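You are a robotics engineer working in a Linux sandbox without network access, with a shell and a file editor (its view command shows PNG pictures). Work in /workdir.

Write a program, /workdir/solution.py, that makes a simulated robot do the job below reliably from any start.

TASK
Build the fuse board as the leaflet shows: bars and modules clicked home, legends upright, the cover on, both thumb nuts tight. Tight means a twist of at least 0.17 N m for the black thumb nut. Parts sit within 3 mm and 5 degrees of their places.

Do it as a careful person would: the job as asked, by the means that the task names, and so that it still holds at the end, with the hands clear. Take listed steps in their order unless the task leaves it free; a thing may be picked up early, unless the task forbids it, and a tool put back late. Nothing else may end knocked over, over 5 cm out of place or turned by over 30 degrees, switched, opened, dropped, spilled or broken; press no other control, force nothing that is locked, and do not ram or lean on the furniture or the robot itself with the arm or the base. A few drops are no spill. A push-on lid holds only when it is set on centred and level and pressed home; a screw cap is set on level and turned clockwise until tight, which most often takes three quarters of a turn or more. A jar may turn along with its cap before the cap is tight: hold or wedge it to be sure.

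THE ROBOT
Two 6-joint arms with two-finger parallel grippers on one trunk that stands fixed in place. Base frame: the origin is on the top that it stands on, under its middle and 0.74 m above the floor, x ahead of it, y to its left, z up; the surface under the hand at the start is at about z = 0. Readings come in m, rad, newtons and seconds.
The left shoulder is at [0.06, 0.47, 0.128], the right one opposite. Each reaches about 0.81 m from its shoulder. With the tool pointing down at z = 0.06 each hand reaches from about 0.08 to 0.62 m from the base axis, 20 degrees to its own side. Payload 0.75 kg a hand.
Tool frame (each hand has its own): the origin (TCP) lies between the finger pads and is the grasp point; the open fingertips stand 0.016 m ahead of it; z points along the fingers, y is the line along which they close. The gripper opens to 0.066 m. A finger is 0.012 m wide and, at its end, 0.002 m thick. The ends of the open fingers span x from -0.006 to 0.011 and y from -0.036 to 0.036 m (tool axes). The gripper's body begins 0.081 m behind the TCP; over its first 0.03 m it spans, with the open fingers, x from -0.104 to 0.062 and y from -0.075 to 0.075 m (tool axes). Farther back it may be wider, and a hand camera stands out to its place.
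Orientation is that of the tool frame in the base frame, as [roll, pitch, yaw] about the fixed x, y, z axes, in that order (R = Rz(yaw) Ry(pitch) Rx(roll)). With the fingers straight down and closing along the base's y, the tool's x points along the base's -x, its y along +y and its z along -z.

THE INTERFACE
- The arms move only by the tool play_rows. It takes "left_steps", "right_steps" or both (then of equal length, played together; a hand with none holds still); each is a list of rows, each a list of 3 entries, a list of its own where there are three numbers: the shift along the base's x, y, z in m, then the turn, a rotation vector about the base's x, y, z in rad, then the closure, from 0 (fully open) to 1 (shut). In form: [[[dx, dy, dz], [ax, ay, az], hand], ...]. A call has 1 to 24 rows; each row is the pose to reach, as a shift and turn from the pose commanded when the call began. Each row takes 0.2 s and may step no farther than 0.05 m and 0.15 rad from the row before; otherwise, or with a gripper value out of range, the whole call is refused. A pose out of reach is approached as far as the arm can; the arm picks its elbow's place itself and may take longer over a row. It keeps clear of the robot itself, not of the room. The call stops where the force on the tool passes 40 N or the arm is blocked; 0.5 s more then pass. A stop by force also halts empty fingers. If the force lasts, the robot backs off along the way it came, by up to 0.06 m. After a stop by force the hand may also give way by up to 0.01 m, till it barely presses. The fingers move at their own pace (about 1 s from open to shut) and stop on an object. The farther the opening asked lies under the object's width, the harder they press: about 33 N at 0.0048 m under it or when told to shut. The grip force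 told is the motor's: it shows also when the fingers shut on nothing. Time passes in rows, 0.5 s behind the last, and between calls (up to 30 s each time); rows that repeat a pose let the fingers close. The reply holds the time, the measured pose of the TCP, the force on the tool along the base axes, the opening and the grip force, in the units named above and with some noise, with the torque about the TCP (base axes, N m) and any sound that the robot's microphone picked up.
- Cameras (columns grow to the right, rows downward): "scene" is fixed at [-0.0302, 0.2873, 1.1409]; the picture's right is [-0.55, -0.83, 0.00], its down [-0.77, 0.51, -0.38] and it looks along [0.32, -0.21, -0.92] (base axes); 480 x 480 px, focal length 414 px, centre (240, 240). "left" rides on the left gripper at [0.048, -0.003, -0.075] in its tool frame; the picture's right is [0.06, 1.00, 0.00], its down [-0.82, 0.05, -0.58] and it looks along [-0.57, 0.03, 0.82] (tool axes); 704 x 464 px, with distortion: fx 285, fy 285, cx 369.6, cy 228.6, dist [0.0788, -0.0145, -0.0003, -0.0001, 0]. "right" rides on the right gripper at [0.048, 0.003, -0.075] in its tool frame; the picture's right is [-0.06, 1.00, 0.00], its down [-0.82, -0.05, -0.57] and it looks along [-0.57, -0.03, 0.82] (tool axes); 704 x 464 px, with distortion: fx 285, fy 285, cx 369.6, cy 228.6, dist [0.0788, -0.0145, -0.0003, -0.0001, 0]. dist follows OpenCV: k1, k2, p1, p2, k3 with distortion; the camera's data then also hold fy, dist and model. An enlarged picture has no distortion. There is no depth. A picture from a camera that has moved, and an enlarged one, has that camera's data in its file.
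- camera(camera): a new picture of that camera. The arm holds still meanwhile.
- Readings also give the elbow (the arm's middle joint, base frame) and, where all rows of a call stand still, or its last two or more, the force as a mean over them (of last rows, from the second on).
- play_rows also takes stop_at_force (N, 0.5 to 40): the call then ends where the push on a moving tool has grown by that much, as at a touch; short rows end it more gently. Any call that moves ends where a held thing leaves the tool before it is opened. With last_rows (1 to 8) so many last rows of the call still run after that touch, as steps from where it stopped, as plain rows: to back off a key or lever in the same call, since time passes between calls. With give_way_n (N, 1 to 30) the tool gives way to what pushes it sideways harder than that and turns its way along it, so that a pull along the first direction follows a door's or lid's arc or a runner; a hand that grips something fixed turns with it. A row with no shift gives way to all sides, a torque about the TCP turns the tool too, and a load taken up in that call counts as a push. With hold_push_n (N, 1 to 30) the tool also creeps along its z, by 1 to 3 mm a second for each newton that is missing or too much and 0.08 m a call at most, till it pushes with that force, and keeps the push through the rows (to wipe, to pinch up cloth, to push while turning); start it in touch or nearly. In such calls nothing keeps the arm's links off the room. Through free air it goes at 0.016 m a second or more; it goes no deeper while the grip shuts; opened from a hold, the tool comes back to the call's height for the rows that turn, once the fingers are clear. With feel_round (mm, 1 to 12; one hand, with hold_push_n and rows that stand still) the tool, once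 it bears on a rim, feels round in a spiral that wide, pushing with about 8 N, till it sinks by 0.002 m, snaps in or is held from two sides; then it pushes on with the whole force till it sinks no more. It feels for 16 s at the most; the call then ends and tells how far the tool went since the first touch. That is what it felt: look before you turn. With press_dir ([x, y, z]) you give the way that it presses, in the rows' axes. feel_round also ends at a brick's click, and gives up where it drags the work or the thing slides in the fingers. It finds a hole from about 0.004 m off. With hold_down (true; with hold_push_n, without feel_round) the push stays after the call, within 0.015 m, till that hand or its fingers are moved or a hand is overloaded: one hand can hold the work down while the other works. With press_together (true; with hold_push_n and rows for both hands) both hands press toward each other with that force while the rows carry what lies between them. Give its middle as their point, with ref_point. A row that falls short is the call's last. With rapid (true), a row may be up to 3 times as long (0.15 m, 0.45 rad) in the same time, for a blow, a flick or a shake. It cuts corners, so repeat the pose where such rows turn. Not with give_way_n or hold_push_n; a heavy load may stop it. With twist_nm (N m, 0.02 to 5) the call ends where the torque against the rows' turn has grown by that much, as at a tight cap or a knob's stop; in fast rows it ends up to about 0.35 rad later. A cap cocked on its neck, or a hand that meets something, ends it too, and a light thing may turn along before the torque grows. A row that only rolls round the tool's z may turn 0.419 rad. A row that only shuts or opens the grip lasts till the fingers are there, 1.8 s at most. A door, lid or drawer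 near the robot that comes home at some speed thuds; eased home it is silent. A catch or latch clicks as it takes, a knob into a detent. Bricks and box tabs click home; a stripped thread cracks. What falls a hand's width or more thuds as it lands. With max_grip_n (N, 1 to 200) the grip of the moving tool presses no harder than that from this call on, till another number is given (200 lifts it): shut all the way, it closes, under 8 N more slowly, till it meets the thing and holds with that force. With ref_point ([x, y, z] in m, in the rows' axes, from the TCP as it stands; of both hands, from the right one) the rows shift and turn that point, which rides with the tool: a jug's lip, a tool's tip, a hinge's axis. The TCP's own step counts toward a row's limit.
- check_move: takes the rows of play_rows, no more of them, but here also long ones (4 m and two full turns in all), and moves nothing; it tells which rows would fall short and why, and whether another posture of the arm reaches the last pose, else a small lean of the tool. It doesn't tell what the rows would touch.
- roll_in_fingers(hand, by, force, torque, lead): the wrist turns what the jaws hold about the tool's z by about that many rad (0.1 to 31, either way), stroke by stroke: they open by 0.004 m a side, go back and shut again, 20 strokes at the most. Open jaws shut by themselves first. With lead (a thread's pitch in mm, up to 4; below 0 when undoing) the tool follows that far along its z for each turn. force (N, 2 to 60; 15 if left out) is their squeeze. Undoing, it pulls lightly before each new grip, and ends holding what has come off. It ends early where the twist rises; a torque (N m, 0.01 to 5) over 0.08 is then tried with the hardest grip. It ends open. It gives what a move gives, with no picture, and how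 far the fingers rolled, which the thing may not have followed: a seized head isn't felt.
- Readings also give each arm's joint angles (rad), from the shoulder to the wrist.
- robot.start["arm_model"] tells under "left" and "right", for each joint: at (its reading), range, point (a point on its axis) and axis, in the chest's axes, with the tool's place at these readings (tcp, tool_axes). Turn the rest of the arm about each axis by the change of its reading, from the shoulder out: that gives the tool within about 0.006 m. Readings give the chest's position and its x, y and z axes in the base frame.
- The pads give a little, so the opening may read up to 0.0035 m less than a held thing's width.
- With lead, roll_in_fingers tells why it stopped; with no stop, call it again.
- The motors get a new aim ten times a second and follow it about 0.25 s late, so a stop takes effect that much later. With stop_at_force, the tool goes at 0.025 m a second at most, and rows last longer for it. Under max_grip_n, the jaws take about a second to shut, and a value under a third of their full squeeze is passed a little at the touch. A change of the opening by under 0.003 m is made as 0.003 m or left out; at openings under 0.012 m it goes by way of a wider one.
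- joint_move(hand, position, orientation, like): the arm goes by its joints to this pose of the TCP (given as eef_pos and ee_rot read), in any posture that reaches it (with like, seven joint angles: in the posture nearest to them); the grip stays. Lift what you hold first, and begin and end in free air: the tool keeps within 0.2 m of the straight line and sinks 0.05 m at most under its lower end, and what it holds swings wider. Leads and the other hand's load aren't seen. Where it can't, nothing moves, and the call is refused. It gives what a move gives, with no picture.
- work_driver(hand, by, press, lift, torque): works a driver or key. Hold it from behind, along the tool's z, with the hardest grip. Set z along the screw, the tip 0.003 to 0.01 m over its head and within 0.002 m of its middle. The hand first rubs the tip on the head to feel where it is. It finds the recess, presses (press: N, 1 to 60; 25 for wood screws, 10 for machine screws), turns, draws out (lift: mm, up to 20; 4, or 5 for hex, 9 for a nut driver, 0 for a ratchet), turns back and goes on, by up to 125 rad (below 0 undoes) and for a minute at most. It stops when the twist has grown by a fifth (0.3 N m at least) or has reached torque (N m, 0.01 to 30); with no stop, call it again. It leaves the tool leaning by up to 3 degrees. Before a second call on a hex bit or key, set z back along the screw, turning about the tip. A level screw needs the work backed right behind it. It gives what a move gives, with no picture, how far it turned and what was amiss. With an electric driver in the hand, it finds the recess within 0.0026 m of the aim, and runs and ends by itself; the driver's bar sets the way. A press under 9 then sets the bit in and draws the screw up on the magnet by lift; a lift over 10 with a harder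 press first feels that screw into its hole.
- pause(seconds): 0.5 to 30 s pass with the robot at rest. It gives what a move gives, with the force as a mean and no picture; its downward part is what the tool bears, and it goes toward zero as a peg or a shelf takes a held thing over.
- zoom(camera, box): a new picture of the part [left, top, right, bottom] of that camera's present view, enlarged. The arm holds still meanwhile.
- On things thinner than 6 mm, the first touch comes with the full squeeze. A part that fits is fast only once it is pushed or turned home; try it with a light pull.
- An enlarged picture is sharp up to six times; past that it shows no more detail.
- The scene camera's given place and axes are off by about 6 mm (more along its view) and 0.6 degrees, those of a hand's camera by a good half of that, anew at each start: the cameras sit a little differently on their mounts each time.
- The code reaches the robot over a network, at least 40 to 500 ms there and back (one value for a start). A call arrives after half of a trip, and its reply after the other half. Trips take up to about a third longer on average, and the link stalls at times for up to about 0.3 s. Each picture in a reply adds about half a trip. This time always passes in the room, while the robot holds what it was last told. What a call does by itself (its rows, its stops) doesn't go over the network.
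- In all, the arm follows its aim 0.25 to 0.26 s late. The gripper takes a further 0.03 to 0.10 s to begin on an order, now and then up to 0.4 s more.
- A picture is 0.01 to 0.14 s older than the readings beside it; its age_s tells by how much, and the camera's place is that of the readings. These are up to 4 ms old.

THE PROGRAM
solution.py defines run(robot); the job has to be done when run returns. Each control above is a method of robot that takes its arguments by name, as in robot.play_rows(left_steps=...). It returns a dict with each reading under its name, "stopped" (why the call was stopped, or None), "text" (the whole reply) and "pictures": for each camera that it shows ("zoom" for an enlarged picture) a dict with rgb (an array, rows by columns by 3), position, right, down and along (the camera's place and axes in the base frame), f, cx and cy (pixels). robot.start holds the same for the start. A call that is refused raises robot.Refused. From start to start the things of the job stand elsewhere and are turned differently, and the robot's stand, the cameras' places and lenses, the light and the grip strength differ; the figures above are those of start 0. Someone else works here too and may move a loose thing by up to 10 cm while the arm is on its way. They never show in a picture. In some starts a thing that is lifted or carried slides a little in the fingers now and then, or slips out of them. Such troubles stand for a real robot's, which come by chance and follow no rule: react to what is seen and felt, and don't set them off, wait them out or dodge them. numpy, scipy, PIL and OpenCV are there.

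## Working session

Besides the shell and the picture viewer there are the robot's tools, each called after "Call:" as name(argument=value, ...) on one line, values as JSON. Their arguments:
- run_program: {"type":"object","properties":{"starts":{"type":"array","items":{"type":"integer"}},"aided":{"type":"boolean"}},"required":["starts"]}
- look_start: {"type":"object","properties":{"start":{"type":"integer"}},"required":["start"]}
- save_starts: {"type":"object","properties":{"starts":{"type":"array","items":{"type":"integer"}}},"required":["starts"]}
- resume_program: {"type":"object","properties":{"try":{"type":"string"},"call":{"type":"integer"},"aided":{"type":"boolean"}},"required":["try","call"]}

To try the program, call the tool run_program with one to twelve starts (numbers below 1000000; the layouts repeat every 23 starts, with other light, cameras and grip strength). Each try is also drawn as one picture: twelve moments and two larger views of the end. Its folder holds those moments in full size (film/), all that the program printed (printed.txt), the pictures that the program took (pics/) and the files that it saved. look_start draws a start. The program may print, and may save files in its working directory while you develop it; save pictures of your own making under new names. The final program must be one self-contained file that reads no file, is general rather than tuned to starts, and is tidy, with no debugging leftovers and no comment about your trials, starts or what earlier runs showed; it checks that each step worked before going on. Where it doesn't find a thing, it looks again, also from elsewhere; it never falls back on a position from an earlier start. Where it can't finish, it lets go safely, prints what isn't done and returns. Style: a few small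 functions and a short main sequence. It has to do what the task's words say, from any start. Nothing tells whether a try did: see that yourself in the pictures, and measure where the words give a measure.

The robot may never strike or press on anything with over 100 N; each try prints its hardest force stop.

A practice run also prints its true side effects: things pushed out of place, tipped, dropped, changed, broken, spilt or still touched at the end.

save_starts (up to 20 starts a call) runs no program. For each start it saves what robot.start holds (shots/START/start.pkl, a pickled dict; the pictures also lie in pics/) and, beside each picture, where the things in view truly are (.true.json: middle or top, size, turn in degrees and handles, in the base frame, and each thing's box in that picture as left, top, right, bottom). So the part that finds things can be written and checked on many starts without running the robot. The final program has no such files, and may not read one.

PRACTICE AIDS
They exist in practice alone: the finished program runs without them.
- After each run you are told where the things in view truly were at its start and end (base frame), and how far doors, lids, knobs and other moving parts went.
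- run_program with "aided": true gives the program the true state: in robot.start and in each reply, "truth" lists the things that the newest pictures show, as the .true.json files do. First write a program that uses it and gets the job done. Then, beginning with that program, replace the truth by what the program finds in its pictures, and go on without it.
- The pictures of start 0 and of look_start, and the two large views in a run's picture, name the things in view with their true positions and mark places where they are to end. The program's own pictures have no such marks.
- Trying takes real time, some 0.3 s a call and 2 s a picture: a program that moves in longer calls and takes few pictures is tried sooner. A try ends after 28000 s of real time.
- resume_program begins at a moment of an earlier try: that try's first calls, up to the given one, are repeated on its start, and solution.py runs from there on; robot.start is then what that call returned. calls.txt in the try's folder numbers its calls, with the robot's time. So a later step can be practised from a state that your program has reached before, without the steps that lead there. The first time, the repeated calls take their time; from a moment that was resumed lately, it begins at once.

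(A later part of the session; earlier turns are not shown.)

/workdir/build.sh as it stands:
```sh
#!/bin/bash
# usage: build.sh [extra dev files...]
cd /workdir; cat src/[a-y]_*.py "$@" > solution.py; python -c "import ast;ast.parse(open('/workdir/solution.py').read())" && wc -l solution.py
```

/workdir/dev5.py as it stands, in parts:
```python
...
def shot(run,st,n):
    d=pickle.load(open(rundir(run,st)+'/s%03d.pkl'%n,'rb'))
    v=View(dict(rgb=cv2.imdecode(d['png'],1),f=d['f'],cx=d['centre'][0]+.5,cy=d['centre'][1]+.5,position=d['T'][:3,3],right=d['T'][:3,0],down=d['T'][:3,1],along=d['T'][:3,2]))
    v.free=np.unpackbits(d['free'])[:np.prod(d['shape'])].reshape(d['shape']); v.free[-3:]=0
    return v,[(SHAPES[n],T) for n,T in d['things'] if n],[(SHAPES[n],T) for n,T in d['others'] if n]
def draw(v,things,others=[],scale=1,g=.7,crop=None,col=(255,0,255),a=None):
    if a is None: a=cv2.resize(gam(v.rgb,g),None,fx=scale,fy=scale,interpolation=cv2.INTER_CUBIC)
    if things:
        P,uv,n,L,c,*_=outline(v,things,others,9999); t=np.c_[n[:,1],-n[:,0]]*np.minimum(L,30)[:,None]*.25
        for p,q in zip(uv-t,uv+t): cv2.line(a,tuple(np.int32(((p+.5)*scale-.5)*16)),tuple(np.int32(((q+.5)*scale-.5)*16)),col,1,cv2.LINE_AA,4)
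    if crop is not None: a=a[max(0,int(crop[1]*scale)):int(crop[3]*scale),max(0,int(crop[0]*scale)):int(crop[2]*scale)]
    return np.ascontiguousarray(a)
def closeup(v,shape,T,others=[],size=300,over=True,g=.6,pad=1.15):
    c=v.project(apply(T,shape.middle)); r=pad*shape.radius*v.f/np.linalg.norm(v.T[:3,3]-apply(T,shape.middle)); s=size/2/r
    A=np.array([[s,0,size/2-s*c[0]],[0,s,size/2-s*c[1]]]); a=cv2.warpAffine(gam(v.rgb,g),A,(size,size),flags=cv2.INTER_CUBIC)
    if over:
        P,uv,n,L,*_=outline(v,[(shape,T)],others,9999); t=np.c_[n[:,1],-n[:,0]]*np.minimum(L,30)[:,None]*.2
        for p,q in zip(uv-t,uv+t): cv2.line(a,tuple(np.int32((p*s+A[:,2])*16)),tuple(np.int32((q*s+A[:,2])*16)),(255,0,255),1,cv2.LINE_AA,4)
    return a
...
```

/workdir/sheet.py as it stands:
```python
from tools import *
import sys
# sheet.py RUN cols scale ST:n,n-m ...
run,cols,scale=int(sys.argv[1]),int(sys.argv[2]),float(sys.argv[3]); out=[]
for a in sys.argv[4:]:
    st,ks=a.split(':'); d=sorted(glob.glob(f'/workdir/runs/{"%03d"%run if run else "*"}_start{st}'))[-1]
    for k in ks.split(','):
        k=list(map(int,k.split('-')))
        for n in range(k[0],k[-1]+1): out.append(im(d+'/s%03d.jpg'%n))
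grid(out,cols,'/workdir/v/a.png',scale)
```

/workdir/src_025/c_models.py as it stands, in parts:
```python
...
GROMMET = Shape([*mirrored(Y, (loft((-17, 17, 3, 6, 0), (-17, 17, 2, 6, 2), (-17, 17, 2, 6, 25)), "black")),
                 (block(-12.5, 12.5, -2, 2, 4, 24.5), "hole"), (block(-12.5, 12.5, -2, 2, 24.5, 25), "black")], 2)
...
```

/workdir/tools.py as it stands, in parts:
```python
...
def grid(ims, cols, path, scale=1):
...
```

Call:
run_program(starts=[56,59,60,61,62,63,64,66,67,72])

```text
start 56: the program ran to its end; ended at 332 s after 192 calls; force stops 0; side effects: none; picture: runs/025_start56/film.png
truly, at the start (base frame, m): slide-in grommet middle [0.486, 0.409, 0.021], turned -2.0 degrees; slide-in grommet middle [0.529, 0.3, 0.006], turned -84.0 degrees; slide-in grommet middle [0.423, 0.355, 0.021], turned -81.0 degrees; slide-in grommet middle [0.436, 0.236, 0.021], turned -25.0 degrees; orange busbar middle [0.501, -0.301, 0.021], turned 44.0 degrees; fuse board cover middle [0.305, 0.345, 0.033], turned -90.0 degrees; blue neutral bar middle [0.48, 0.101, 0.021], turned -90.0 degrees; green earth bar middle [0.48, -0.021, 0.021], turned -90.0 degrees; red main switch middle [0.221, -0.151, 0.027], turned -176.0 degrees; white trip switch middle [0.394, -0.173, 0.027], turned -91.0 degrees; black breaker middle [0.37, -0.318, 0.047], turned -90.0 degrees; purple breaker middle [0.245, -0.22, 0.047], turned -90.0 degrees; purple breaker middle [0.37, -0.367, 0.047], turned -90.0 degrees; yellow breaker middle [0.245, -0.318, 0.047], turned -90.0 degrees; blue breaker middle [0.37, -0.269, 0.047], turned -90.0 degrees; blue breaker middle [0.245, -0.367, 0.047], turned -90.0 degrees
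truly, at the end (base frame, m): slide-in grommet middle [0.486, 0.409, 0.021], turned -2.0 degrees; slide-in grommet middle [0.398, 0.07, 0.026], turned 90.0 degrees; slide-in grommet middle [0.398, 0.131, 0.026], turned -90.0 degrees; slide-in grommet middle [0.398, 0.01, 0.026], turned -90.0 degrees; orange busbar middle [0.501, -0.301, 0.021], turned 44.0 degrees; fuse board cover middle [0.305, 0.345, 0.033], turned -90.0 degrees; blue neutral bar middle [0.48, 0.101, 0.021], turned -90.0 degrees; green earth bar middle [0.48, -0.021, 0.021], turned -90.0 degrees; red main switch middle [0.221, -0.151, 0.027], turned -176.0 degrees; white trip switch middle [0.394, -0.173, 0.027], turned -90.0 degrees; black breaker middle [0.37, -0.318, 0.047], turned -90.0 degrees; purple breaker middle [0.245, -0.22, 0.047], turned -90.0 degrees; purple breaker middle [0.37, -0.367, 0.047], turned -90.0 degrees; yellow breaker middle [0.245, -0.318, 0.047], turned -90.0 degrees; blue breaker middle [0.37, -0.269, 0.047], turned -90.0 degrees; blue breaker middle [0.245, -0.367, 0.047], turned -90.0 degrees
Stopped because the right arm finds no place to look from. Not done: grommet, blue neutral bar, green earth bar, busbar, red main switch, white trip switch, black breaker, purple breaker, purple breaker, yellow breaker, blue breaker, blue breaker, green breaker, grey blank, cover, thumb nut, thumb nut.

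start 59: the program ran to its end; ended at 1710 s after 797 calls; force stops 3, the hardest at 42 N; side effects: none; picture: runs/025_start59/film.png
truly, at the start (base frame, m): slide-in grommet middle [0.435, 0.395, 0.021], turned 147.0 degrees; slide-in grommet middle [0.432, 0.442, 0.021], turned -9.0 degrees; slide-in grommet middle [0.522, 0.34, 0.019], turned 149.0 degrees; slide-in grommet middle [0.448, 0.231, 0.021], turned 23.0 degrees; orange busbar middle [0.402, -0.413, 0.021], turned 174.0 degrees; fuse board cover middle [0.305, 0.345, 0.033], turned -90.0 degrees; blue neutral bar middle [0.485, 0.046, 0.016], turned 73.0 degrees; green earth bar middle [0.432, 0.013, 0.016], turned -95.0 degrees; red main switch middle [0.245, -0.155, 0.047], turned -90.0 degrees; white trip switch middle [0.37, -0.155, 0.047], turned -90.0 degrees; black breaker middle [0.37, -0.318, 0.047], turned -90.0 degrees; purple breaker middle [0.245, -0.22, 0.047], turned -90.0 degrees; purple breaker middle [0.37, -0.367, 0.047], turned -90.0 degrees; yellow breaker middle [0.245, -0.318, 0.047], turned -90.0 degrees; blue breaker middle [0.37, -0.269, 0.047], turned -90.0 degrees; blue breaker middle [0.245, -0.367, 0.047], turned -90.0 degrees
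truly, at the end (base frame, m): slide-in grommet middle [0.399, 0.072, 0.026], turned 89.0 degrees; slide-in grommet middle [0.398, 0.132, 0.026], turned -90.0 degrees; fuse board cover middle [0.305, 0.041, 0.063], turned -90.0 degrees; blue neutral bar middle [0.366, 0.1, 0.025], turned 90.0 degrees; green earth bar middle [0.366, -0.016, 0.025], turned -90.0 degrees; red main switch middle [0.305, 0.132, 0.058], turned -90.0 degrees; white trip switch middle [0.305, 0.096, 0.058], turned -90.0 degrees; black breaker middle [0.305, 0.069, 0.058], turned -90.0 degrees; purple breaker middle [0.305, 0.051, 0.058], turned -90.0 degrees; purple breaker middle [0.306, 0.032, 0.058], turned -90.0 degrees; yellow breaker middle [0.306, 0.014, 0.058], turned -90.0 degrees; blue breaker middle [0.305, -0.004, 0.058], turned -90.0 degrees; blue breaker middle [0.305, -0.022, 0.058], turned -90.0 degrees; green breaker middle [0.306, -0.04, 0.058], turned -90.0 degrees; grey blank module middle [0.306, -0.058, 0.054], turned -90.0 degrees; black thumb nut middle [0.235, 0.153, 0.081], turned -125.0 degrees
The fuse board is built.

start 60: the program ran to its end; ended at 1540 s after 735 calls; force stops 0; side effects: none; picture: runs/025_start60/film.png
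truly, at the start (base frame, m): slide-in grommet middle [0.51, 0.446, 0.021], turned -163.0 degrees; slide-in grommet middle [0.447, 0.298, 0.021], turned 100.0 degrees; slide-in grommet middle [0.427, 0.413, 0.021], turned -98.0 degrees; slide-in grommet middle [0.475, 0.247, 0.021], turned -90.0 degrees; orange busbar middle [0.515, -0.288, 0.021], turned 119.0 degrees; fuse board cover middle [0.281, 0.411, 0.033], turned -84.0 degrees; blue neutral bar middle [0.462, 0.159, 0.016], turned -91.0 degrees; green earth bar middle [0.436, 0.047, 0.016], turned 117.0 degrees; red main switch middle [0.156, -0.058, 0.024], turned -180.0 degrees; white trip switch middle [0.37, -0.155, 0.047], turned -90.0 degrees; black breaker middle [0.37, -0.318, 0.047], turned -90.0 degrees; purple breaker middle [0.245, -0.22, 0.047], turned -90.0 degrees; purple breaker middle [0.37, -0.367, 0.047], turned -90.0 degrees; yellow breaker middle [0.245, -0.318, 0.047], turned -90.0 degrees; blue breaker middle [0.37, -0.269, 0.047], turned -90.0 degrees; blue breaker middle [0.245, -0.367, 0.047], turned -90.0 degrees
truly, at the end (base frame, m): slide-in grommet middle [0.399, 0.071, 0.026], turned -90.0 degrees; slide-in grommet middle [0.398, -0.049, 0.026], turned -90.0 degrees; fuse board cover middle [0.305, 0.042, 0.063], turned -90.0 degrees; blue neutral bar middle [0.366, 0.099, 0.025], turned 90.0 degrees; green earth bar middle [0.366, -0.017, 0.025], turned -90.0 degrees; red main switch middle [0.305, 0.131, 0.058], turned -90.0 degrees; white trip switch middle [0.305, 0.095, 0.058], turned -90.0 degrees; black breaker middle [0.305, 0.068, 0.058], turned -90.0 degrees; purple breaker middle [0.306, 0.05, 0.058], turned -90.0 degrees; purple breaker middle [0.305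, 0.032, 0.058], turned -90.0 degrees; yellow breaker middle [0.306, 0.014, 0.058], turned -90.0 degrees; blue breaker middle [0.306, -0.004, 0.058], turned -90.0 degrees; blue breaker middle [0.305, -0.022, 0.058], turned -90.0 degrees; green breaker middle [0.305, -0.04, 0.058], turned -90.0 degrees; grey blank module middle [0.306, -0.058, 0.054], turned -90.0 degrees; black thumb nut middle [0.235, 0.153, 0.081], turned -60.0 degrees
The fuse board is built.

start 61: the program ran to its end; ended at 1978 s after 811 calls; force stops 1, the hardest at 40 N; side effects: none; picture: runs/025_start61/film.png
truly, at the start (base frame, m): slide-in grommet middle [0.445, 0.449, 0.021], turned 26.0 degrees; slide-in grommet middle [0.486, 0.288, 0.021], turned 160.0 degrees; slide-in grommet middle [0.437, 0.313, 0.021], turned 41.0 degrees; slide-in grommet middle [0.461, 0.233, 0.021], turned -68.0 degrees; orange busbar middle [0.499, -0.372, 0.021], turned -78.0 degrees; fuse board cover middle [0.305, 0.345, 0.033], turned -90.0 degrees; blue neutral bar middle [0.447, 0.064, 0.016], turned 97.0 degrees; green earth bar middle [0.48, -0.021, 0.021], turned -90.0 degrees; red main switch middle [0.157, -0.03, 0.024], turned -180.0 degrees; white trip switch middle [0.405, -0.146, 0.027], turned -108.0 degrees; black breaker middle [0.37, -0.318, 0.047], turned -90.0 degrees; purple breaker middle [0.245, -0.22, 0.047], turned -90.0 degrees; purple breaker middle [0.37, -0.367, 0.047], turned -90.0 degrees; yellow breaker middle [0.245, -0.318, 0.047], turned -90.0 degrees; blue breaker middle [0.37, -0.269, 0.047], turned -90.0 degrees; blue breaker middle [0.245, -0.367, 0.047], turned -90.0 degrees
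truly, at the end (base frame, m): slide-in grommet middle [0.399, 0.132, 0.026], turned -90.0 degrees; slide-in grommet middle [0.399, 0.072, 0.026], turned -90.0 degrees; orange busbar middle [0.263, 0.042, 0.025], turned -90.0 degrees; fuse board cover middle [0.306, 0.043, 0.063], turned -90.0 degrees; blue neutral bar middle [0.367, 0.1, 0.025], turned 90.0 degrees; green earth bar middle [0.367, -0.016, 0.025], turned -90.0 degrees; red main switch middle [0.306, 0.131, 0.058], turned -90.0 degrees; white trip switch middle [0.306, 0.096, 0.058], turned -90.0 degrees; green breaker middle [0.307, -0.039, 0.058], turned -90.0 degrees; grey blank module middle [0.306, -0.057, 0.054], turned -90.0 degrees; black thumb nut middle [0.236, 0.154, 0.081], turned -118.0 degrees; black thumb nut middle [0.236, -0.07, 0.081], turned 28.0 degrees
The fuse board is built.

start 62: the program ran to its end; ended at 1625 s after 738 calls; force stops 1, the hardest at 41 N; side effects: none; picture: runs/025_start62/film.png
truly, at the start (base frame, m): slide-in grommet middle [0.459, 0.432, 0.021], turned 35.0 degrees; slide-in grommet middle [0.466, 0.363, 0.021], turned -60.0 degrees; slide-in grommet middle [0.493, 0.315, 0.021], turned -44.0 degrees; slide-in grommet middle [0.453, 0.249, 0.021], turned 159.0 degrees; orange busbar middle [0.492, -0.352, 0.021], turned 94.0 degrees; fuse board cover middle [0.303, 0.461, 0.033], turned 104.0 degrees; blue neutral bar middle [0.449, 0.046, 0.016], turned 35.0 degrees; green earth bar middle [0.441, -0.03, 0.016], turned -50.0 degrees; red main switch middle [0.159, -0.143, 0.023], turned 179.0 degrees; white trip switch middle [0.37, -0.155, 0.047], turned -90.0 degrees; black breaker middle [0.37, -0.318, 0.047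], turned -90.0 degrees; purple breaker middle [0.245, -0.22, 0.047], turned -90.0 degrees; purple breaker middle [0.37, -0.367, 0.047], turned -90.0 degrees; yellow breaker middle [0.245, -0.318, 0.047], turned -90.0 degrees; blue breaker middle [0.37, -0.269, 0.047], turned -90.0 degrees; blue breaker middle [0.245, -0.367, 0.047], turned -90.0 degrees
truly, at the end (base frame, m): orange busbar middle [0.265, 0.041, 0.025], turned -90.0 degrees; fuse board cover middle [0.307, 0.04, 0.063], turned -89.0 degrees; blue neutral bar middle [0.368, 0.099, 0.025], turned -90.0 degrees; green earth bar middle [0.368, -0.017, 0.025], turned -90.0 degrees; red main switch middle [0.306, 0.131, 0.058], turned -90.0 degrees; white trip switch middle [0.307, 0.095, 0.058], turned -90.0 degrees; black breaker middle [0.306, 0.068, 0.058], turned -90.0 degrees; purple breaker middle [0.306, 0.05, 0.058], turned -90.0 degrees; purple breaker middle [0.307, 0.032, 0.058], turned -90.0 degrees; yellow breaker middle [0.307, 0.014, 0.058], turned -90.0 degrees; blue breaker middle [0.307, -0.004, 0.058], turned -90.0 degrees; blue breaker middle [0.307, -0.022, 0.058], turned -90.0 degrees; green breaker middle [0.307, -0.04, 0.058], turned -90.0 degrees; grey blank module middle [0.307, -0.058, 0.054], turned -90.0 degrees; black thumb nut middle [0.237, 0.153, 0.081], turned 178.0 degrees; black thumb nut middle [0.237, -0.071, 0.081], turned 73.0 degrees
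The fuse board is built.

start 63: the program ran to its end; ended at 1643 s after 691 calls; force stops 0; side effects: none; picture: runs/025_start63/film.png
truly, at the start (base frame, m): slide-in grommet middle [0.507, 0.226, 0.021], turned 155.0 degrees; slide-in grommet middle [0.513, 0.332, 0.021], turned -74.0 degrees; slide-in grommet middle [0.434, 0.269, 0.021], turned 36.0 degrees; slide-in grommet middle [0.438, 0.168, 0.021], turned 10.0 degrees; orange busbar middle [0.479, -0.3, 0.021], turned -90.0 degrees; fuse board cover middle [0.305, 0.295, 0.033], turned -90.0 degrees; blue neutral bar middle [0.436, 0.005, 0.016], turned 71.0 degrees; green earth bar middle [0.456, -0.092, 0.016], turned 178.0 degrees; red main switch middle [0.164, -0.186, 0.024], turned 180.0 degrees; white trip switch middle [0.37, -0.205, 0.047], turned -90.0 degrees; black breaker middle [0.37, -0.368, 0.047], turned -90.0 degrees; purple breaker middle [0.245, -0.27, 0.047], turned -90.0 degrees; purple breaker middle [0.37, -0.417, 0.047], turned -90.0 degrees; yellow breaker middle [0.245, -0.368, 0.047], turned -90.0 degrees; blue breaker middle [0.37, -0.319, 0.047], turned -90.0 degrees; blue breaker middle [0.245, -0.417, 0.047], turned -90.0 degrees
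truly, at the end (base frame, m): fuse board cover middle [0.305, -0.011, 0.063], turned -89.0 degrees; blue neutral bar middle [0.366, 0.049, 0.025], turned 90.0 degrees; green earth bar middle [0.366, -0.067, 0.025], turned -89.0 degrees; red main switch middle [0.304, 0.08, 0.058], turned -90.0 degrees; white trip switch middle [0.305, 0.044, 0.058], turned -90.0 degrees; black breaker middle [0.305, 0.017, 0.058], turned -90.0 degrees; purple breaker middle [0.305, -0.001, 0.058], turned -90.0 degrees; purple breaker middle [0.305, -0.019, 0.058], turned -90.0 degrees; yellow breaker middle [0.305, -0.037, 0.058], turned -90.0 degrees; blue breaker middle [0.305, -0.055, 0.058], turned -90.0 degrees; blue breaker middle [0.305, -0.073, 0.058], turned -90.0 degrees; green breaker middle [0.306, -0.091, 0.058], turned -90.0 degrees; grey blank module middle [0.306, -0.109, 0.054], turned -90.0 degrees; black thumb nut middle [0.234, 0.102, 0.081], turned 90.0 degrees; black thumb nut middle [0.236, -0.122, 0.081], turned -100.0 degrees
The fuse board is built.

start 64: the program ran to its end; ended at 1976 s after 781 calls; force stops 0; side effects: none; picture: runs/025_start64/film.png
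truly, at the start (base frame, m): slide-in grommet middle [0.427, 0.499, 0.019], turned 80.0 degrees; slide-in grommet middle [0.477, 0.36, 0.021], turned -6.0 degrees; slide-in grommet middle [0.434, 0.439, 0.021], turned -21.0 degrees; slide-in grommet middle [0.475, 0.247, 0.021], turned -90.0 degrees; orange busbar middle [0.519, -0.228, 0.021], turned -177.0 degrees; fuse board cover middle [0.305, 0.345, 0.033], turned -90.0 degrees; blue neutral bar middle [0.46, 0.137, 0.016], turned 159.0 degrees; green earth bar middle [0.464, 0.006, 0.016], turned -128.0 degrees; red main switch middle [0.202, -0.166, 0.027], turned -174.0 degrees; white trip switch middle [0.377, -0.15, 0.027], turned 136.0 degrees; black breaker middle [0.37, -0.318, 0.047], turned -90.0 degrees; purple breaker middle [0.245, -0.22, 0.047], turned -90.0 degrees; purple breaker middle [0.37, -0.367, 0.047], turned -90.0 degrees; yellow breaker middle [0.245, -0.318, 0.047], turned -90.0 degrees; blue breaker middle [0.37, -0.269, 0.047], turned -90.0 degrees; blue breaker middle [0.245, -0.367, 0.047], turned -90.0 degrees
truly, at the end (base frame, m): slide-in grommet middle [0.399, 0.132, 0.026], turned -91.0 degrees; slide-in grommet middle [0.399, 0.071, 0.026], turned -90.0 degrees; orange busbar middle [0.264, 0.041, 0.025], turned -90.0 degrees; fuse board cover middle [0.305, 0.041, 0.063], turned -90.0 degrees; blue neutral bar middle [0.366, 0.099, 0.025], turned 90.0 degrees; green earth bar middle [0.367, -0.017, 0.025], turned -90.0 degrees; red main switch middle [0.305, 0.132, 0.058], turned -90.0 degrees; white trip switch middle [0.305, 0.096, 0.058], turned -90.0 degrees; black breaker middle [0.306, 0.068, 0.058], turned -90.0 degrees; purple breaker middle [0.306,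 0.05, 0.058], turned -90.0 degrees; purple breaker middle [0.305, 0.032, 0.058], turned -90.0 degrees; yellow breaker middle [0.305, 0.014, 0.058], turned -90.0 degrees; blue breaker middle [0.306, -0.004, 0.058], turned -90.0 degrees; blue breaker middle [0.306, -0.022, 0.058], turned -90.0 degrees; green breaker middle [0.306, -0.04, 0.058], turned -90.0 degrees; grey blank module middle [0.306, -0.058, 0.054], turned -90.0 degrees
The fuse board is built.

start 66: the program ran to its end; ended at 1717 s after 785 calls; force stops 1, the hardest at 40 N; side effects: none; picture: runs/025_start66/film.png
truly, at the start (base frame, m): slide-in grommet middle [0.534, 0.306, 0.011], turned 41.0 degrees; slide-in grommet middle [0.498, 0.368, 0.021], turned 121.0 degrees; slide-in grommet middle [0.437, 0.382, 0.021], turned 176.0 degrees; slide-in grommet middle [0.432, 0.259, 0.021], turned 99.0 degrees; orange busbar middle [0.504, -0.361, 0.021], turned -102.0 degrees; fuse board cover middle [0.305, 0.345, 0.033], turned -90.0 degrees; blue neutral bar middle [0.48, 0.101, 0.021], turned -90.0 degrees; green earth bar middle [0.439, 0.009, 0.016], turned 74.0 degrees; red main switch middle [0.162, -0.146, 0.023], turned 180.0 degrees; white trip switch middle [0.331, -0.141, 0.027], turned -113.0 degrees; black breaker middle [0.37, -0.318, 0.047], turned -90.0 degrees; purple breaker middle [0.245, -0.22, 0.047], turned -90.0 degrees; purple breaker middle [0.37, -0.367, 0.047], turned -90.0 degrees; yellow breaker middle [0.245, -0.318, 0.047], turned -90.0 degrees; blue breaker middle [0.37, -0.269, 0.047], turned -90.0 degrees; blue breaker middle [0.245, -0.367, 0.047], turned -90.0 degrees
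truly, at the end (base frame, m): slide-in grommet middle [0.399, 0.011, 0.026], turned 91.0 degrees; slide-in grommet middle [0.398, 0.131, 0.026], turned 90.0 degrees; fuse board cover middle [0.305, 0.039, 0.063], turned -90.0 degrees; blue neutral bar middle [0.366, 0.098, 0.025], turned -90.0 degrees; green earth bar middle [0.366, -0.018, 0.025], turned 91.0 degrees; white trip switch middle [0.305, 0.094, 0.058], turned -90.0 degrees; black breaker middle [0.304, 0.067, 0.058], turned -90.0 degrees; purple breaker middle [0.305, 0.049, 0.058], turned -90.0 degrees; purple breaker middle [0.305, 0.031, 0.058], turned -90.0 degrees; yellow breaker middle [0.305, 0.013, 0.058], turned -90.0 degrees; blue breaker middle [0.305, -0.005, 0.058], turned -90.0 degrees; blue breaker middle [0.305, -0.023, 0.058], turned -90.0 degrees; green breaker middle [0.305, -0.041, 0.058], turned -90.0 degrees; grey blank module middle [0.305, -0.059, 0.054], turned -90.0 degrees; black thumb nut middle [0.235, -0.072, 0.081], turned 27.0 degrees
The fuse board is built.

start 67: the program ran to its end; ended at 1699 s after 772 calls; force stops 1, the hardest at 40 N; side effects: none; picture: runs/025_start67/film.png
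truly, at the start (base frame, m): slide-in grommet middle [0.535, 0.304, 0.006], turned -122.0 degrees; slide-in grommet middle [0.458, 0.515, 0.012], turned 2.0 degrees; slide-in grommet middle [0.438, 0.436, 0.021], turned 118.0 degrees; slide-in grommet middle [0.431, 0.246, 0.021], turned -150.0 degrees; orange busbar middle [0.485, -0.317, 0.021], turned -93.0 degrees; fuse board cover middle [0.305, 0.345, 0.033], turned -90.0 degrees; blue neutral bar middle [0.458, 0.123, 0.016], turned -47.0 degrees; green earth bar middle [0.48, -0.021, 0.021], turned -90.0 degrees; red main switch middle [0.153, -0.15, 0.023], turned 180.0 degrees; white trip switch middle [0.37, -0.155, 0.047], turned -90.0 degrees; black breaker middle [0.37, -0.318, 0.047], turned -90.0 degrees; purple breaker middle [0.245, -0.22, 0.047], turned -90.0 degrees; purple breaker middle [0.37, -0.367, 0.047], turned -90.0 degrees; yellow breaker middle [0.245, -0.318, 0.047], turned -90.0 degrees; blue breaker middle [0.37, -0.269, 0.047], turned -90.0 degrees; blue breaker middle [0.245, -0.367, 0.047], turned -90.0 degrees
truly, at the end (base frame, m): slide-in grommet middle [0.399, 0.01, 0.026], turned 90.0 degrees; slide-in grommet middle [0.398, 0.13, 0.026], turned -90.0 degrees; slide-in grommet middle [0.398, 0.07, 0.026], turned 90.0 degrees; slide-in grommet middle [0.399, -0.05, 0.026], turned -89.0 degrees; orange busbar middle [0.263, 0.04, 0.025], turned -90.0 degrees; fuse board cover middle [0.305, 0.038, 0.063], turned -89.0 degrees; blue neutral bar middle [0.366, 0.098, 0.025], turned -90.0 degrees; green earth bar middle [0.367, -0.018, 0.025], turned -90.0 degrees; red main switch middle [0.305, 0.129, 0.058], turned -90.0 degrees; white trip switch middle [0.305,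 0.093, 0.058], turned -90.0 degrees; black breaker middle [0.305, 0.067, 0.058], turned -90.0 degrees; purple breaker middle [0.305, 0.049, 0.058], turned -90.0 degrees; purple breaker middle [0.306, 0.031, 0.058], turned -90.0 degrees; yellow breaker middle [0.306, 0.013, 0.058], turned -90.0 degrees; blue breaker middle [0.306, -0.005, 0.058], turned -90.0 degrees; blue breaker middle [0.306, -0.023, 0.058], turned -90.0 degrees
The fuse board is built.

start 72: the program ran to its end; ended at 2348 s after 895 calls; force stops 5, the hardest at 46 N; side effects: none; picture: runs/025_start72/film.png
truly, at the start (base frame, m): slide-in grommet middle [0.434, 0.456, 0.021], turned -74.0 degrees; slide-in grommet middle [0.509, 0.509, 0.006], turned 27.0 degrees; slide-in grommet middle [0.444, 0.318, 0.021], turned -36.0 degrees; slide-in grommet middle [0.426, 0.257, 0.021], turned -75.0 degrees; orange busbar middle [0.517, -0.344, 0.021], turned -118.0 degrees; fuse board cover middle [0.305, 0.345, 0.033], turned -90.0 degrees; blue neutral bar middle [0.461, 0.124, 0.016], turned 149.0 degrees; green earth bar middle [0.43, -0.02, 0.016], turned 89.0 degrees; red main switch middle [0.151, 0.049, 0.023], turned -180.0 degrees; white trip switch middle [0.349, -0.14, 0.027], turned 113.0 degrees; black breaker middle [0.37, -0.318, 0.047], turned -90.0 degrees; purple breaker middle [0.245, -0.22, 0.047], turned -90.0 degrees; purple breaker middle [0.37, -0.367, 0.047], turned -90.0 degrees; yellow breaker middle [0.245, -0.318, 0.047], turned -90.0 degrees; blue breaker middle [0.37, -0.269, 0.047], turned -90.0 degrees; blue breaker middle [0.245, -0.367, 0.047], turned -90.0 degrees
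truly, at the end (base frame, m): slide-in grommet middle [0.397, 0.132, 0.026], turned -90.0 degrees; slide-in grommet middle [0.398, 0.012, 0.026], turned -90.0 degrees; slide-in grommet middle [0.4, -0.048, 0.026], turned 90.0 degrees; orange busbar middle [0.262, 0.04, 0.025], turned -89.0 degrees; fuse board cover middle [0.305, 0.043, 0.063], turned -89.0 degrees; blue neutral bar middle [0.366, 0.099, 0.025], turned 91.0 degrees; green earth bar middle [0.366, -0.017, 0.025], turned 91.0 degrees; red main switch middle [0.304, 0.13, 0.058], turned -90.0 degrees; white trip switch middle [0.305, 0.095, 0.058], turned -90.0 degrees; black breaker middle [0.305, 0.068, 0.058], turned -90.0 degrees; purple breaker middle [0.305, 0.05, 0.058], turned -90.0 degrees; purple breaker middle [0.305, 0.032, 0.058], turned -90.0 degrees; yellow breaker middle [0.306, 0.014, 0.058], turned -90.0 degrees; blue breaker middle [0.305, -0.004, 0.058], turned -90.0 degrees; blue breaker middle [0.305, -0.022, 0.058], turned -90.0 degrees; green breaker middle [0.306, -0.04, 0.058], turned -90.0 degrees
The fuse board is built.
```

```bash
cd /workdir && ls runs/025_start56 && ls runs/025_start56/pics | grep png | tr '\n' ' ' && tail -50 runs/025_start56/calls.txt | tr '\n' ';'
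```

```text
calls.txt
film
film.png
pics
printed.txt
solution.py
000_left.png 000_right.png 000_scene.png 006_zoom.png 008_zoom.png 011_zoom.png 013_zoom.png 017_zoom.png 020_zoom.png 022_zoom.png 026_zoom.png 030_zoom.png 033_zoom.png 035_zoom.png 038_zoom.png 042_zoom.png 045_zoom.png 047_zoom.png 051_zoom.png 054_zoom.png 056_zoom.png 058_zoom.png 061_zoom.png 063_zoom.png 065_zoom.png 069_zoom.png 071_zoom.png 074_zoom.png 076_zoom.png 078_zoom.png 081_zoom.png 084_zoom.png 087_zoom.png 093_zoom.png 095_zoom.png 106_zoom.png 108_zoom.png 113_zoom.png 116_zoom.png 119_zoom.png 125_zoom.png 132_zoom.png 135_zoom.png 138_zoom.png 147_zoom.png 156_zoom.png 159_zoom.png 166_zoom.png 168_zoom.png 178_zoom.png 180_zoom.png 183_zoom.png 190_zoom.png 192_zoom.png 202_zoom.png 143 264.6 s play_rows;144 267.2 s play_rows;145 268.1 s play_rows;146 269.0 s play_rows;147 270.4 s play_rows;148 272.1 s play_rows;149 272.3 s zoom;150 276.7 s play_rows;151 276.9 s zoom;152 278.5 s play_rows;153 280.4 s play_rows;154 280.7 s zoom;155 282.8 s play_rows;156 283.8 s play_rows;157 285.1 s play_rows;158 286.9 s play_rows;159 290.5 s play_rows;160 290.7 s zoom;161 292.9 s play_rows;162 293.1 s zoom;163 294.3 s play_rows;164 296.4 s play_rows;165 298.2 s play_rows;166 300.7 s play_rows;167 301.6 s play_rows;168 302.6 s play_rows;169 303.7 s play_rows;170 305.5 s play_rows;171 305.7 s zoom;172 310.9 s play_rows;173 312.1 s play_rows;174 313.0 s play_rows;175 314.1 s play_rows;176 315.1 s play_rows;177 316.2 s play_rows;178 317.2 s play_rows;179 318.3 s play_rows;180 319.3 s play_rows;181 320.4 s play_rows;182 321.4 s play_rows;183 322.5 s play_rows;184 323.5 s play_rows;185 324.6 s play_rows;186 325.6 s play_rows;187 326.7 s play_rows;188 327.7 s play_rows;189 328.8 s play_rows;190 329.8 s play_rows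;191 330.9 s play_rows;192 331.9 s play_rows;
```

View /workdir/runs/025_start56/film.png

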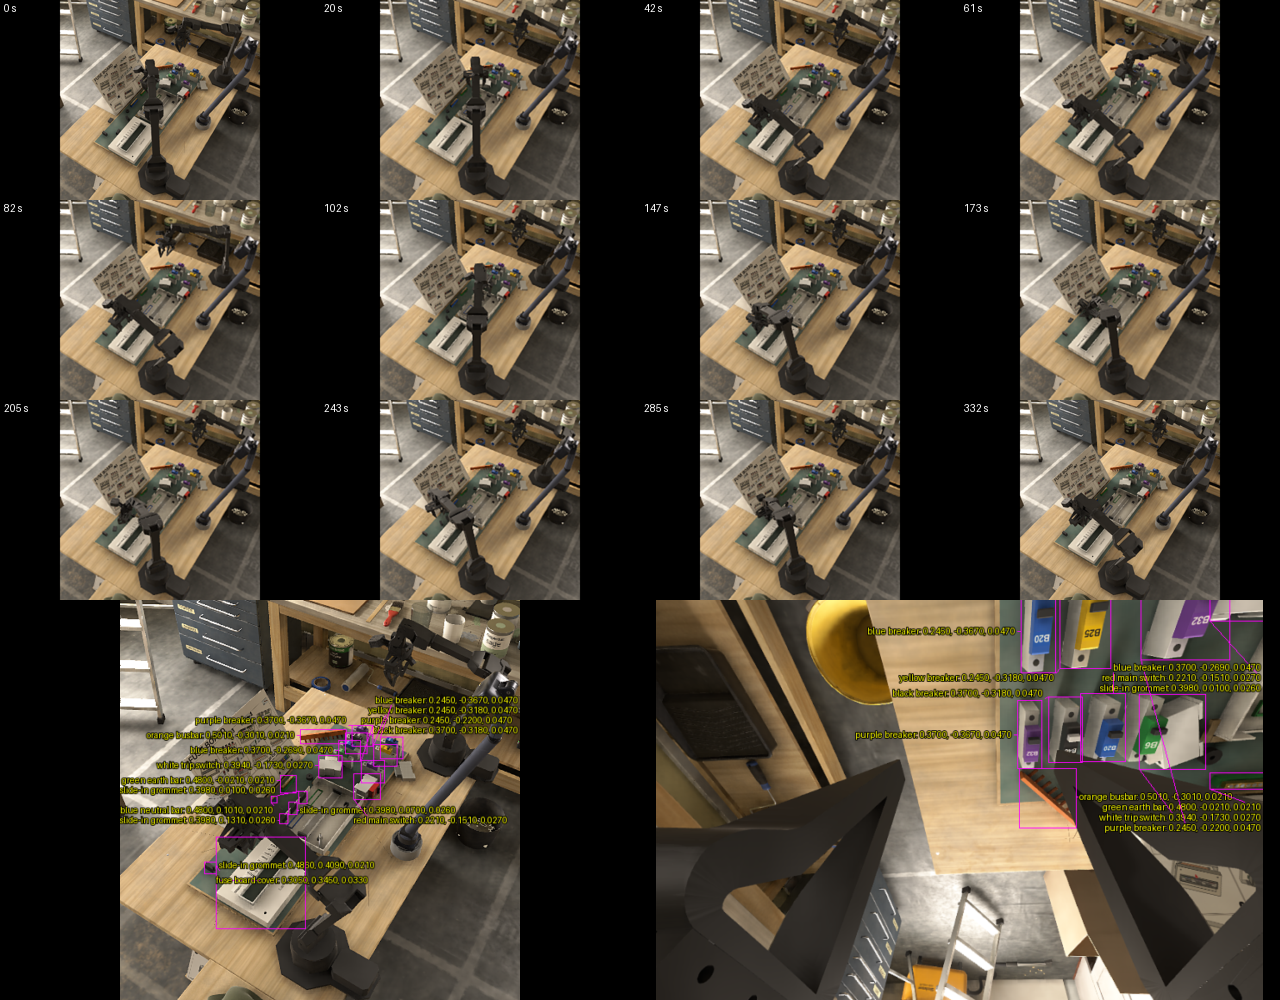

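```bash
cd /workdir && echo "TODO = range(0, 4)" > x_todo.py && ./build.sh x_dev.py x_main1.py x_todo.py
```

```text
2075 solution.py
```

Call:
run_program(starts=[56])

```text
start 56: the program ran to its end; ended at 351 s after 192 calls; force stops 0; side effects: none; picture: runs/026_start56/film.png
truly, at the start (base frame, m): slide-in grommet middle [0.486, 0.409, 0.021], turned -2.0 degrees; slide-in grommet middle [0.529, 0.3, 0.006], turned -84.0 degrees; slide-in grommet middle [0.423, 0.355, 0.021], turned -81.0 degrees; slide-in grommet middle [0.436, 0.236, 0.021], turned -25.0 degrees; orange busbar middle [0.501, -0.301, 0.021], turned 44.0 degrees; fuse board cover middle [0.305, 0.345, 0.033], turned -90.0 degrees; blue neutral bar middle [0.48, 0.101, 0.021], turned -90.0 degrees; green earth bar middle [0.48, -0.021, 0.021], turned -90.0 degrees; red main switch middle [0.221, -0.151, 0.027], turned -176.0 degrees; white trip switch middle [0.394, -0.173, 0.027], turned -91.0 degrees; black breaker middle [0.37, -0.318, 0.047], turned -90.0 degrees; purple breaker middle [0.245, -0.22, 0.047], turned -90.0 degrees; purple breaker middle [0.37, -0.367, 0.047], turned -90.0 degrees; yellow breaker middle [0.245, -0.318, 0.047], turned -90.0 degrees; blue breaker middle [0.37, -0.269, 0.047], turned -90.0 degrees; blue breaker middle [0.245, -0.367, 0.047], turned -90.0 degrees
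truly, at the end (base frame, m): slide-in grommet middle [0.486, 0.409, 0.021], turned -2.0 degrees; slide-in grommet middle [0.399, 0.009, 0.026], turned 90.0 degrees; slide-in grommet middle [0.398, 0.13, 0.026], turned -91.0 degrees; slide-in grommet middle [0.398, 0.07, 0.026], turned -90.0 degrees; orange busbar middle [0.501, -0.301, 0.021], turned 44.0 degrees; fuse board cover middle [0.305, 0.345, 0.033], turned -90.0 degrees; blue neutral bar middle [0.48, 0.101, 0.021], turned -90.0 degrees; green earth bar middle [0.48, -0.021, 0.021], turned -90.0 degrees; red main switch middle [0.221, -0.151, 0.027], turned -176.0 degrees; white trip switch middle [0.394, -0.173, 0.027], turned -90.0 degrees; black breaker middle [0.37, -0.318, 0.047], turned -90.0 degrees; purple breaker middle [0.245, -0.22, 0.047], turned -90.0 degrees; purple breaker middle [0.37, -0.367, 0.047], turned -90.0 degrees; yellow breaker middle [0.245, -0.318, 0.047], turned -90.0 degrees; blue breaker middle [0.37, -0.269, 0.047], turned -90.0 degrees; blue breaker middle [0.245, -0.367, 0.047], turned -90.0 degrees
+++- 460
```

```bash
cd /workdir && grep -v "force\|above\|width\|at grasp" runs/026_start56/log.txt | cut -c1-130 | (head -48; echo ...; tail -22); python sheet.py 26 3 .7 56:7,13,17,18,16,12
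```

```text
   15 c7 mount 0.45 [0.49 -4.7 1.1] [0.65 -0.19 0.04]
   23 c9 box seen 0.53 [307.9 23.6 9.1]
   23 c9 cal left 0.56 [0.25 -0.03 -0.02 0.01 0.06 -0.00]
   28 c10 cal left 0.57 [-0.07 -3.0 1.4 -0.44 0.42 -0.08]
   28 c10 #1 align
   31 c11 cal left 0.54 [0.83 1.1 -0.15 -0.02 -0.04 0.05]
   31 c11 #2 align
   38 c13 cal left 0.55 [0.90 -0.36 0.71 -0.10 0.17 0.00]
   38 c13 #3 align
   56 c18 mount 0.47 [-5.6 2.0 4.8] [0.03 -0.00 -0.28]
   64 c20 box seen 0.50 [312.5 16.2 0.99]
   64 c20 cal right 0.53 [0.06 0.07 0.07 0.01 0.02 -0.01]
   69 c21 cal right 0.58 [0.62 -0.41 -1.2 -0.07 0.01 0.04]
   69 c21 #4 align
   72 c22 cal right 0.57 [-1.6 -0.14 0.82 0.06 -0.11 -0.03]
   72 c22 #5 align
   78 c24 cal right 0.57 [-0.06 -0.83 -0.22 0.10 0.11 0.07]
   78 c24 #6 align
   78 c24 box [297.9 37.0 9.0] [0.00 0.00 -89.9]
   83 c26 cal right 0.55 [0.86 0.77 0.74 -0.12 -0.13 -0.07]
   86 c27 cal right 0.58 [0.07 0.67 -1.2 -0.26 0.10 -0.02]
   88 c28 cal right 0.48 [0.27 0.15 0.28 0.13 -0.03 -0.07]
   98 c32 cal left 0.57 [-1.8 0.11 -0.61 0.15 -0.03 0.12]
  100 c33 cal left 0.56 [0.16 0.33 -0.62 0.24 0.03 0.04]
  102 c34 cal left 0.57 [0.08 0.24 -0.59 -0.10 0.15 0.12]
  105 c35 cal left 0.59 [-0.51 -0.07 -0.17 0.19 0.14 0.00]
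  107 c36 cal left 0.57 [0.09 0.13 0.43 0.11 -0.09 0.01]
  109 c37 => cover [296.9 342.3 9.5] [-0.01 -0.00 1.00] 0.61 28412.5 0.93
  109 c37 => red main switch [252.7 -155.4 27.3] [1.00 -0.00 0.00] 0.54 2728.2 0.87
  109 c37 => busbar [501.1 -312.2 9.3] [0.00 -0.02 1.00] 0.48 1288.5 0.74
  109 c37 => purple breaker [238.4 -223.0 9.3] [-0.00 0.00 1.00] 0.60 855.4 0.68
  109 c37 => yellow breaker [238.5 -321.5 9.0] [0.00 -0.00 1.00] 0.50 851.4 0.74
  109 c37 => blue breaker [362.7 -272.2 9.0] [0.00 0.01 1.00] 0.49 786.8 0.72
  109 c37 => blue breaker [238.9 -370.1 9.3] [-0.00 0.01 1.00] 0.54 647.7 0.72
  109 c37 => green breaker [362.7 -223.1 8.2] [-0.00 0.01 1.00] 0.50 607.9 0.59
  109 c37 => purple breaker [362.6 -371.2 8.8] [0.02 -0.00 1.00] 0.43 539.8 0.60
  109 c37 => blue neutral bar [473.4 98.0 8.1] [0.01 0.01 1.00] 0.37 501.1 0.64
  109 c37 => green earth bar [473.3 -25.1 9.1] [-0.01 0.01 1.00] 0.36 414.3 0.58
  109 c37 => white trip switch [371.5 -141.4 26.9] [1.00 -0.00 0.00] 0.50 3087.6 0.90
  109 c37 => grey blank [122.7 -327.7 12.3] [0.99 0.06 0.08] 0.29 2390.5 0.90
  109 c37 => black breaker [361.9 -321.4 8.6] [0.01 -0.02 1.00] 0.51 756.0 0.68
  109 c37 => grommet [535.2 298.6 4.8] [0.05 1.00 0.01] 0.49 385.5 0.77
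  109 c37 => grommet [428.6 233.3 8.7] [-0.00 0.01 1.00] 0.56 241.2 0.79
  109 c37 => grommet [130.9 -450.6 6.5] [-0.01 1.00 -0.03] 0.60 128.0 0.69
  109 c37 => grommet [416.3 352.9 8.5] [0.01 -0.03 1.00] 0.44 233.1 0.84
  109 c37 => thumb nut [467.5 182.3 11.8] [0.00 0.01 1.00] 0.48 173.6 0.73
  109 c37 => thumb nut [425.0 -92.2 9.2] [0.04 0.00 1.00] 0.46 170.7 0.70
  109 c37 #18 search
...
```

View /workdir/v/a.png

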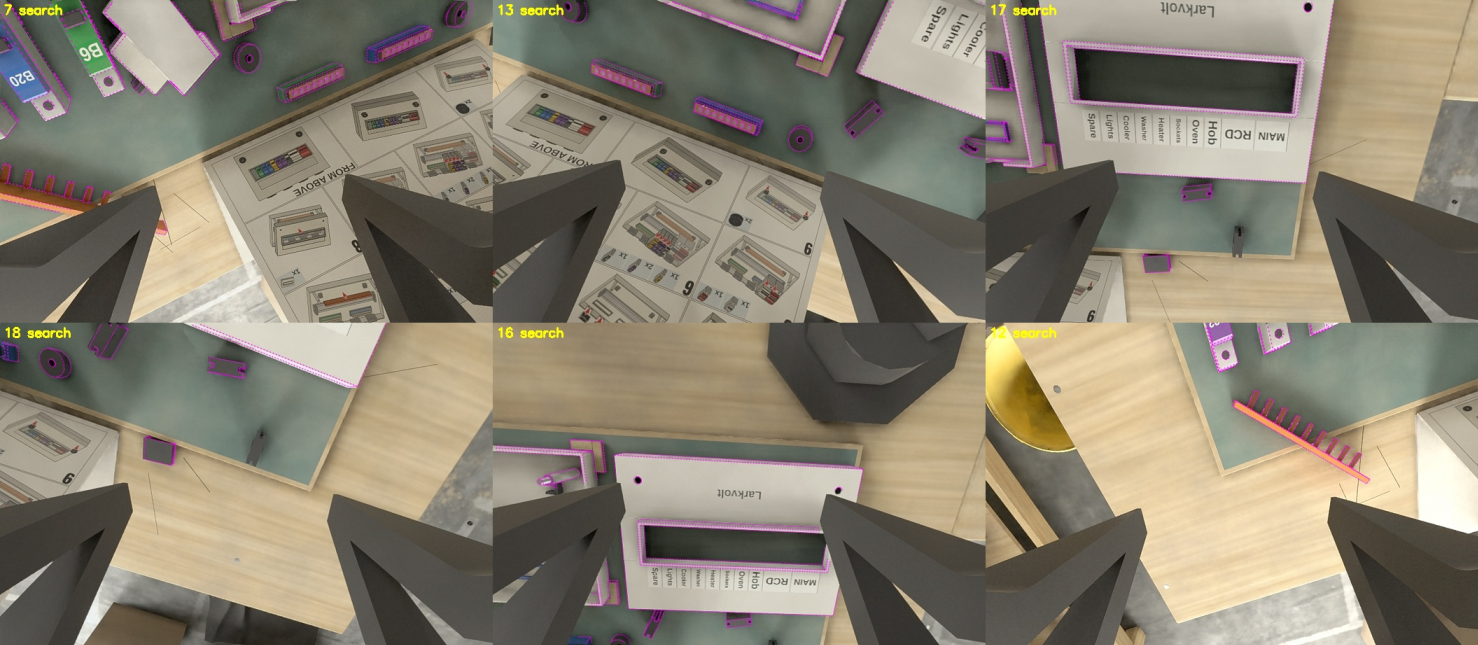

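```bash
cd /workdir && tail -14 runs/026_start56/log.txt | cut -c1-130; python - <<'EOF'
from dev5 import *
out=[]
for n in (9,10,11):
    v,th,ot=shot(26,56,n); a=draw(v,th,ot); a[v.free==0]=(a[v.free==0]*.5+[0,60,60]).astype(np.uint8); out.append(a)
v,th,ot=shot(26,56,10)
T=[T for s,T in th if s is GROMMET and T[1,3]<-.3][0]
out.append(closeup(v,GROMMET,T,size=460,pad=4,over=False))
grid(out,2,'v/a.png')
EOF
```

```text
  327 c119 left [0.27 -0.21 1.1]
  327 c119 left [0.27 -0.21 1.1]
  327 c119 ===== 3 grommet 442
  332 c120 SETBACK the right arm finds no place to look from
  334 c122 SETBACK the right arm finds no place to look from
  336 c124 SETBACK the right arm finds no place to look from
  338 c126 SETBACK the right arm finds no place to look from
  340 c128 SETBACK the right arm finds no place to look from
  342 c130 SETBACK the right arm finds no place to look from
  344 c132 SETBACK the right arm finds no place to look from
  346 c134 SETBACK the right arm finds no place to look from
  348 c136 SETBACK the right arm finds no place to look from
  349 c138 SETBACK the right arm finds no place to look from
  349 c138 FAILED the right arm finds no place to look from
```

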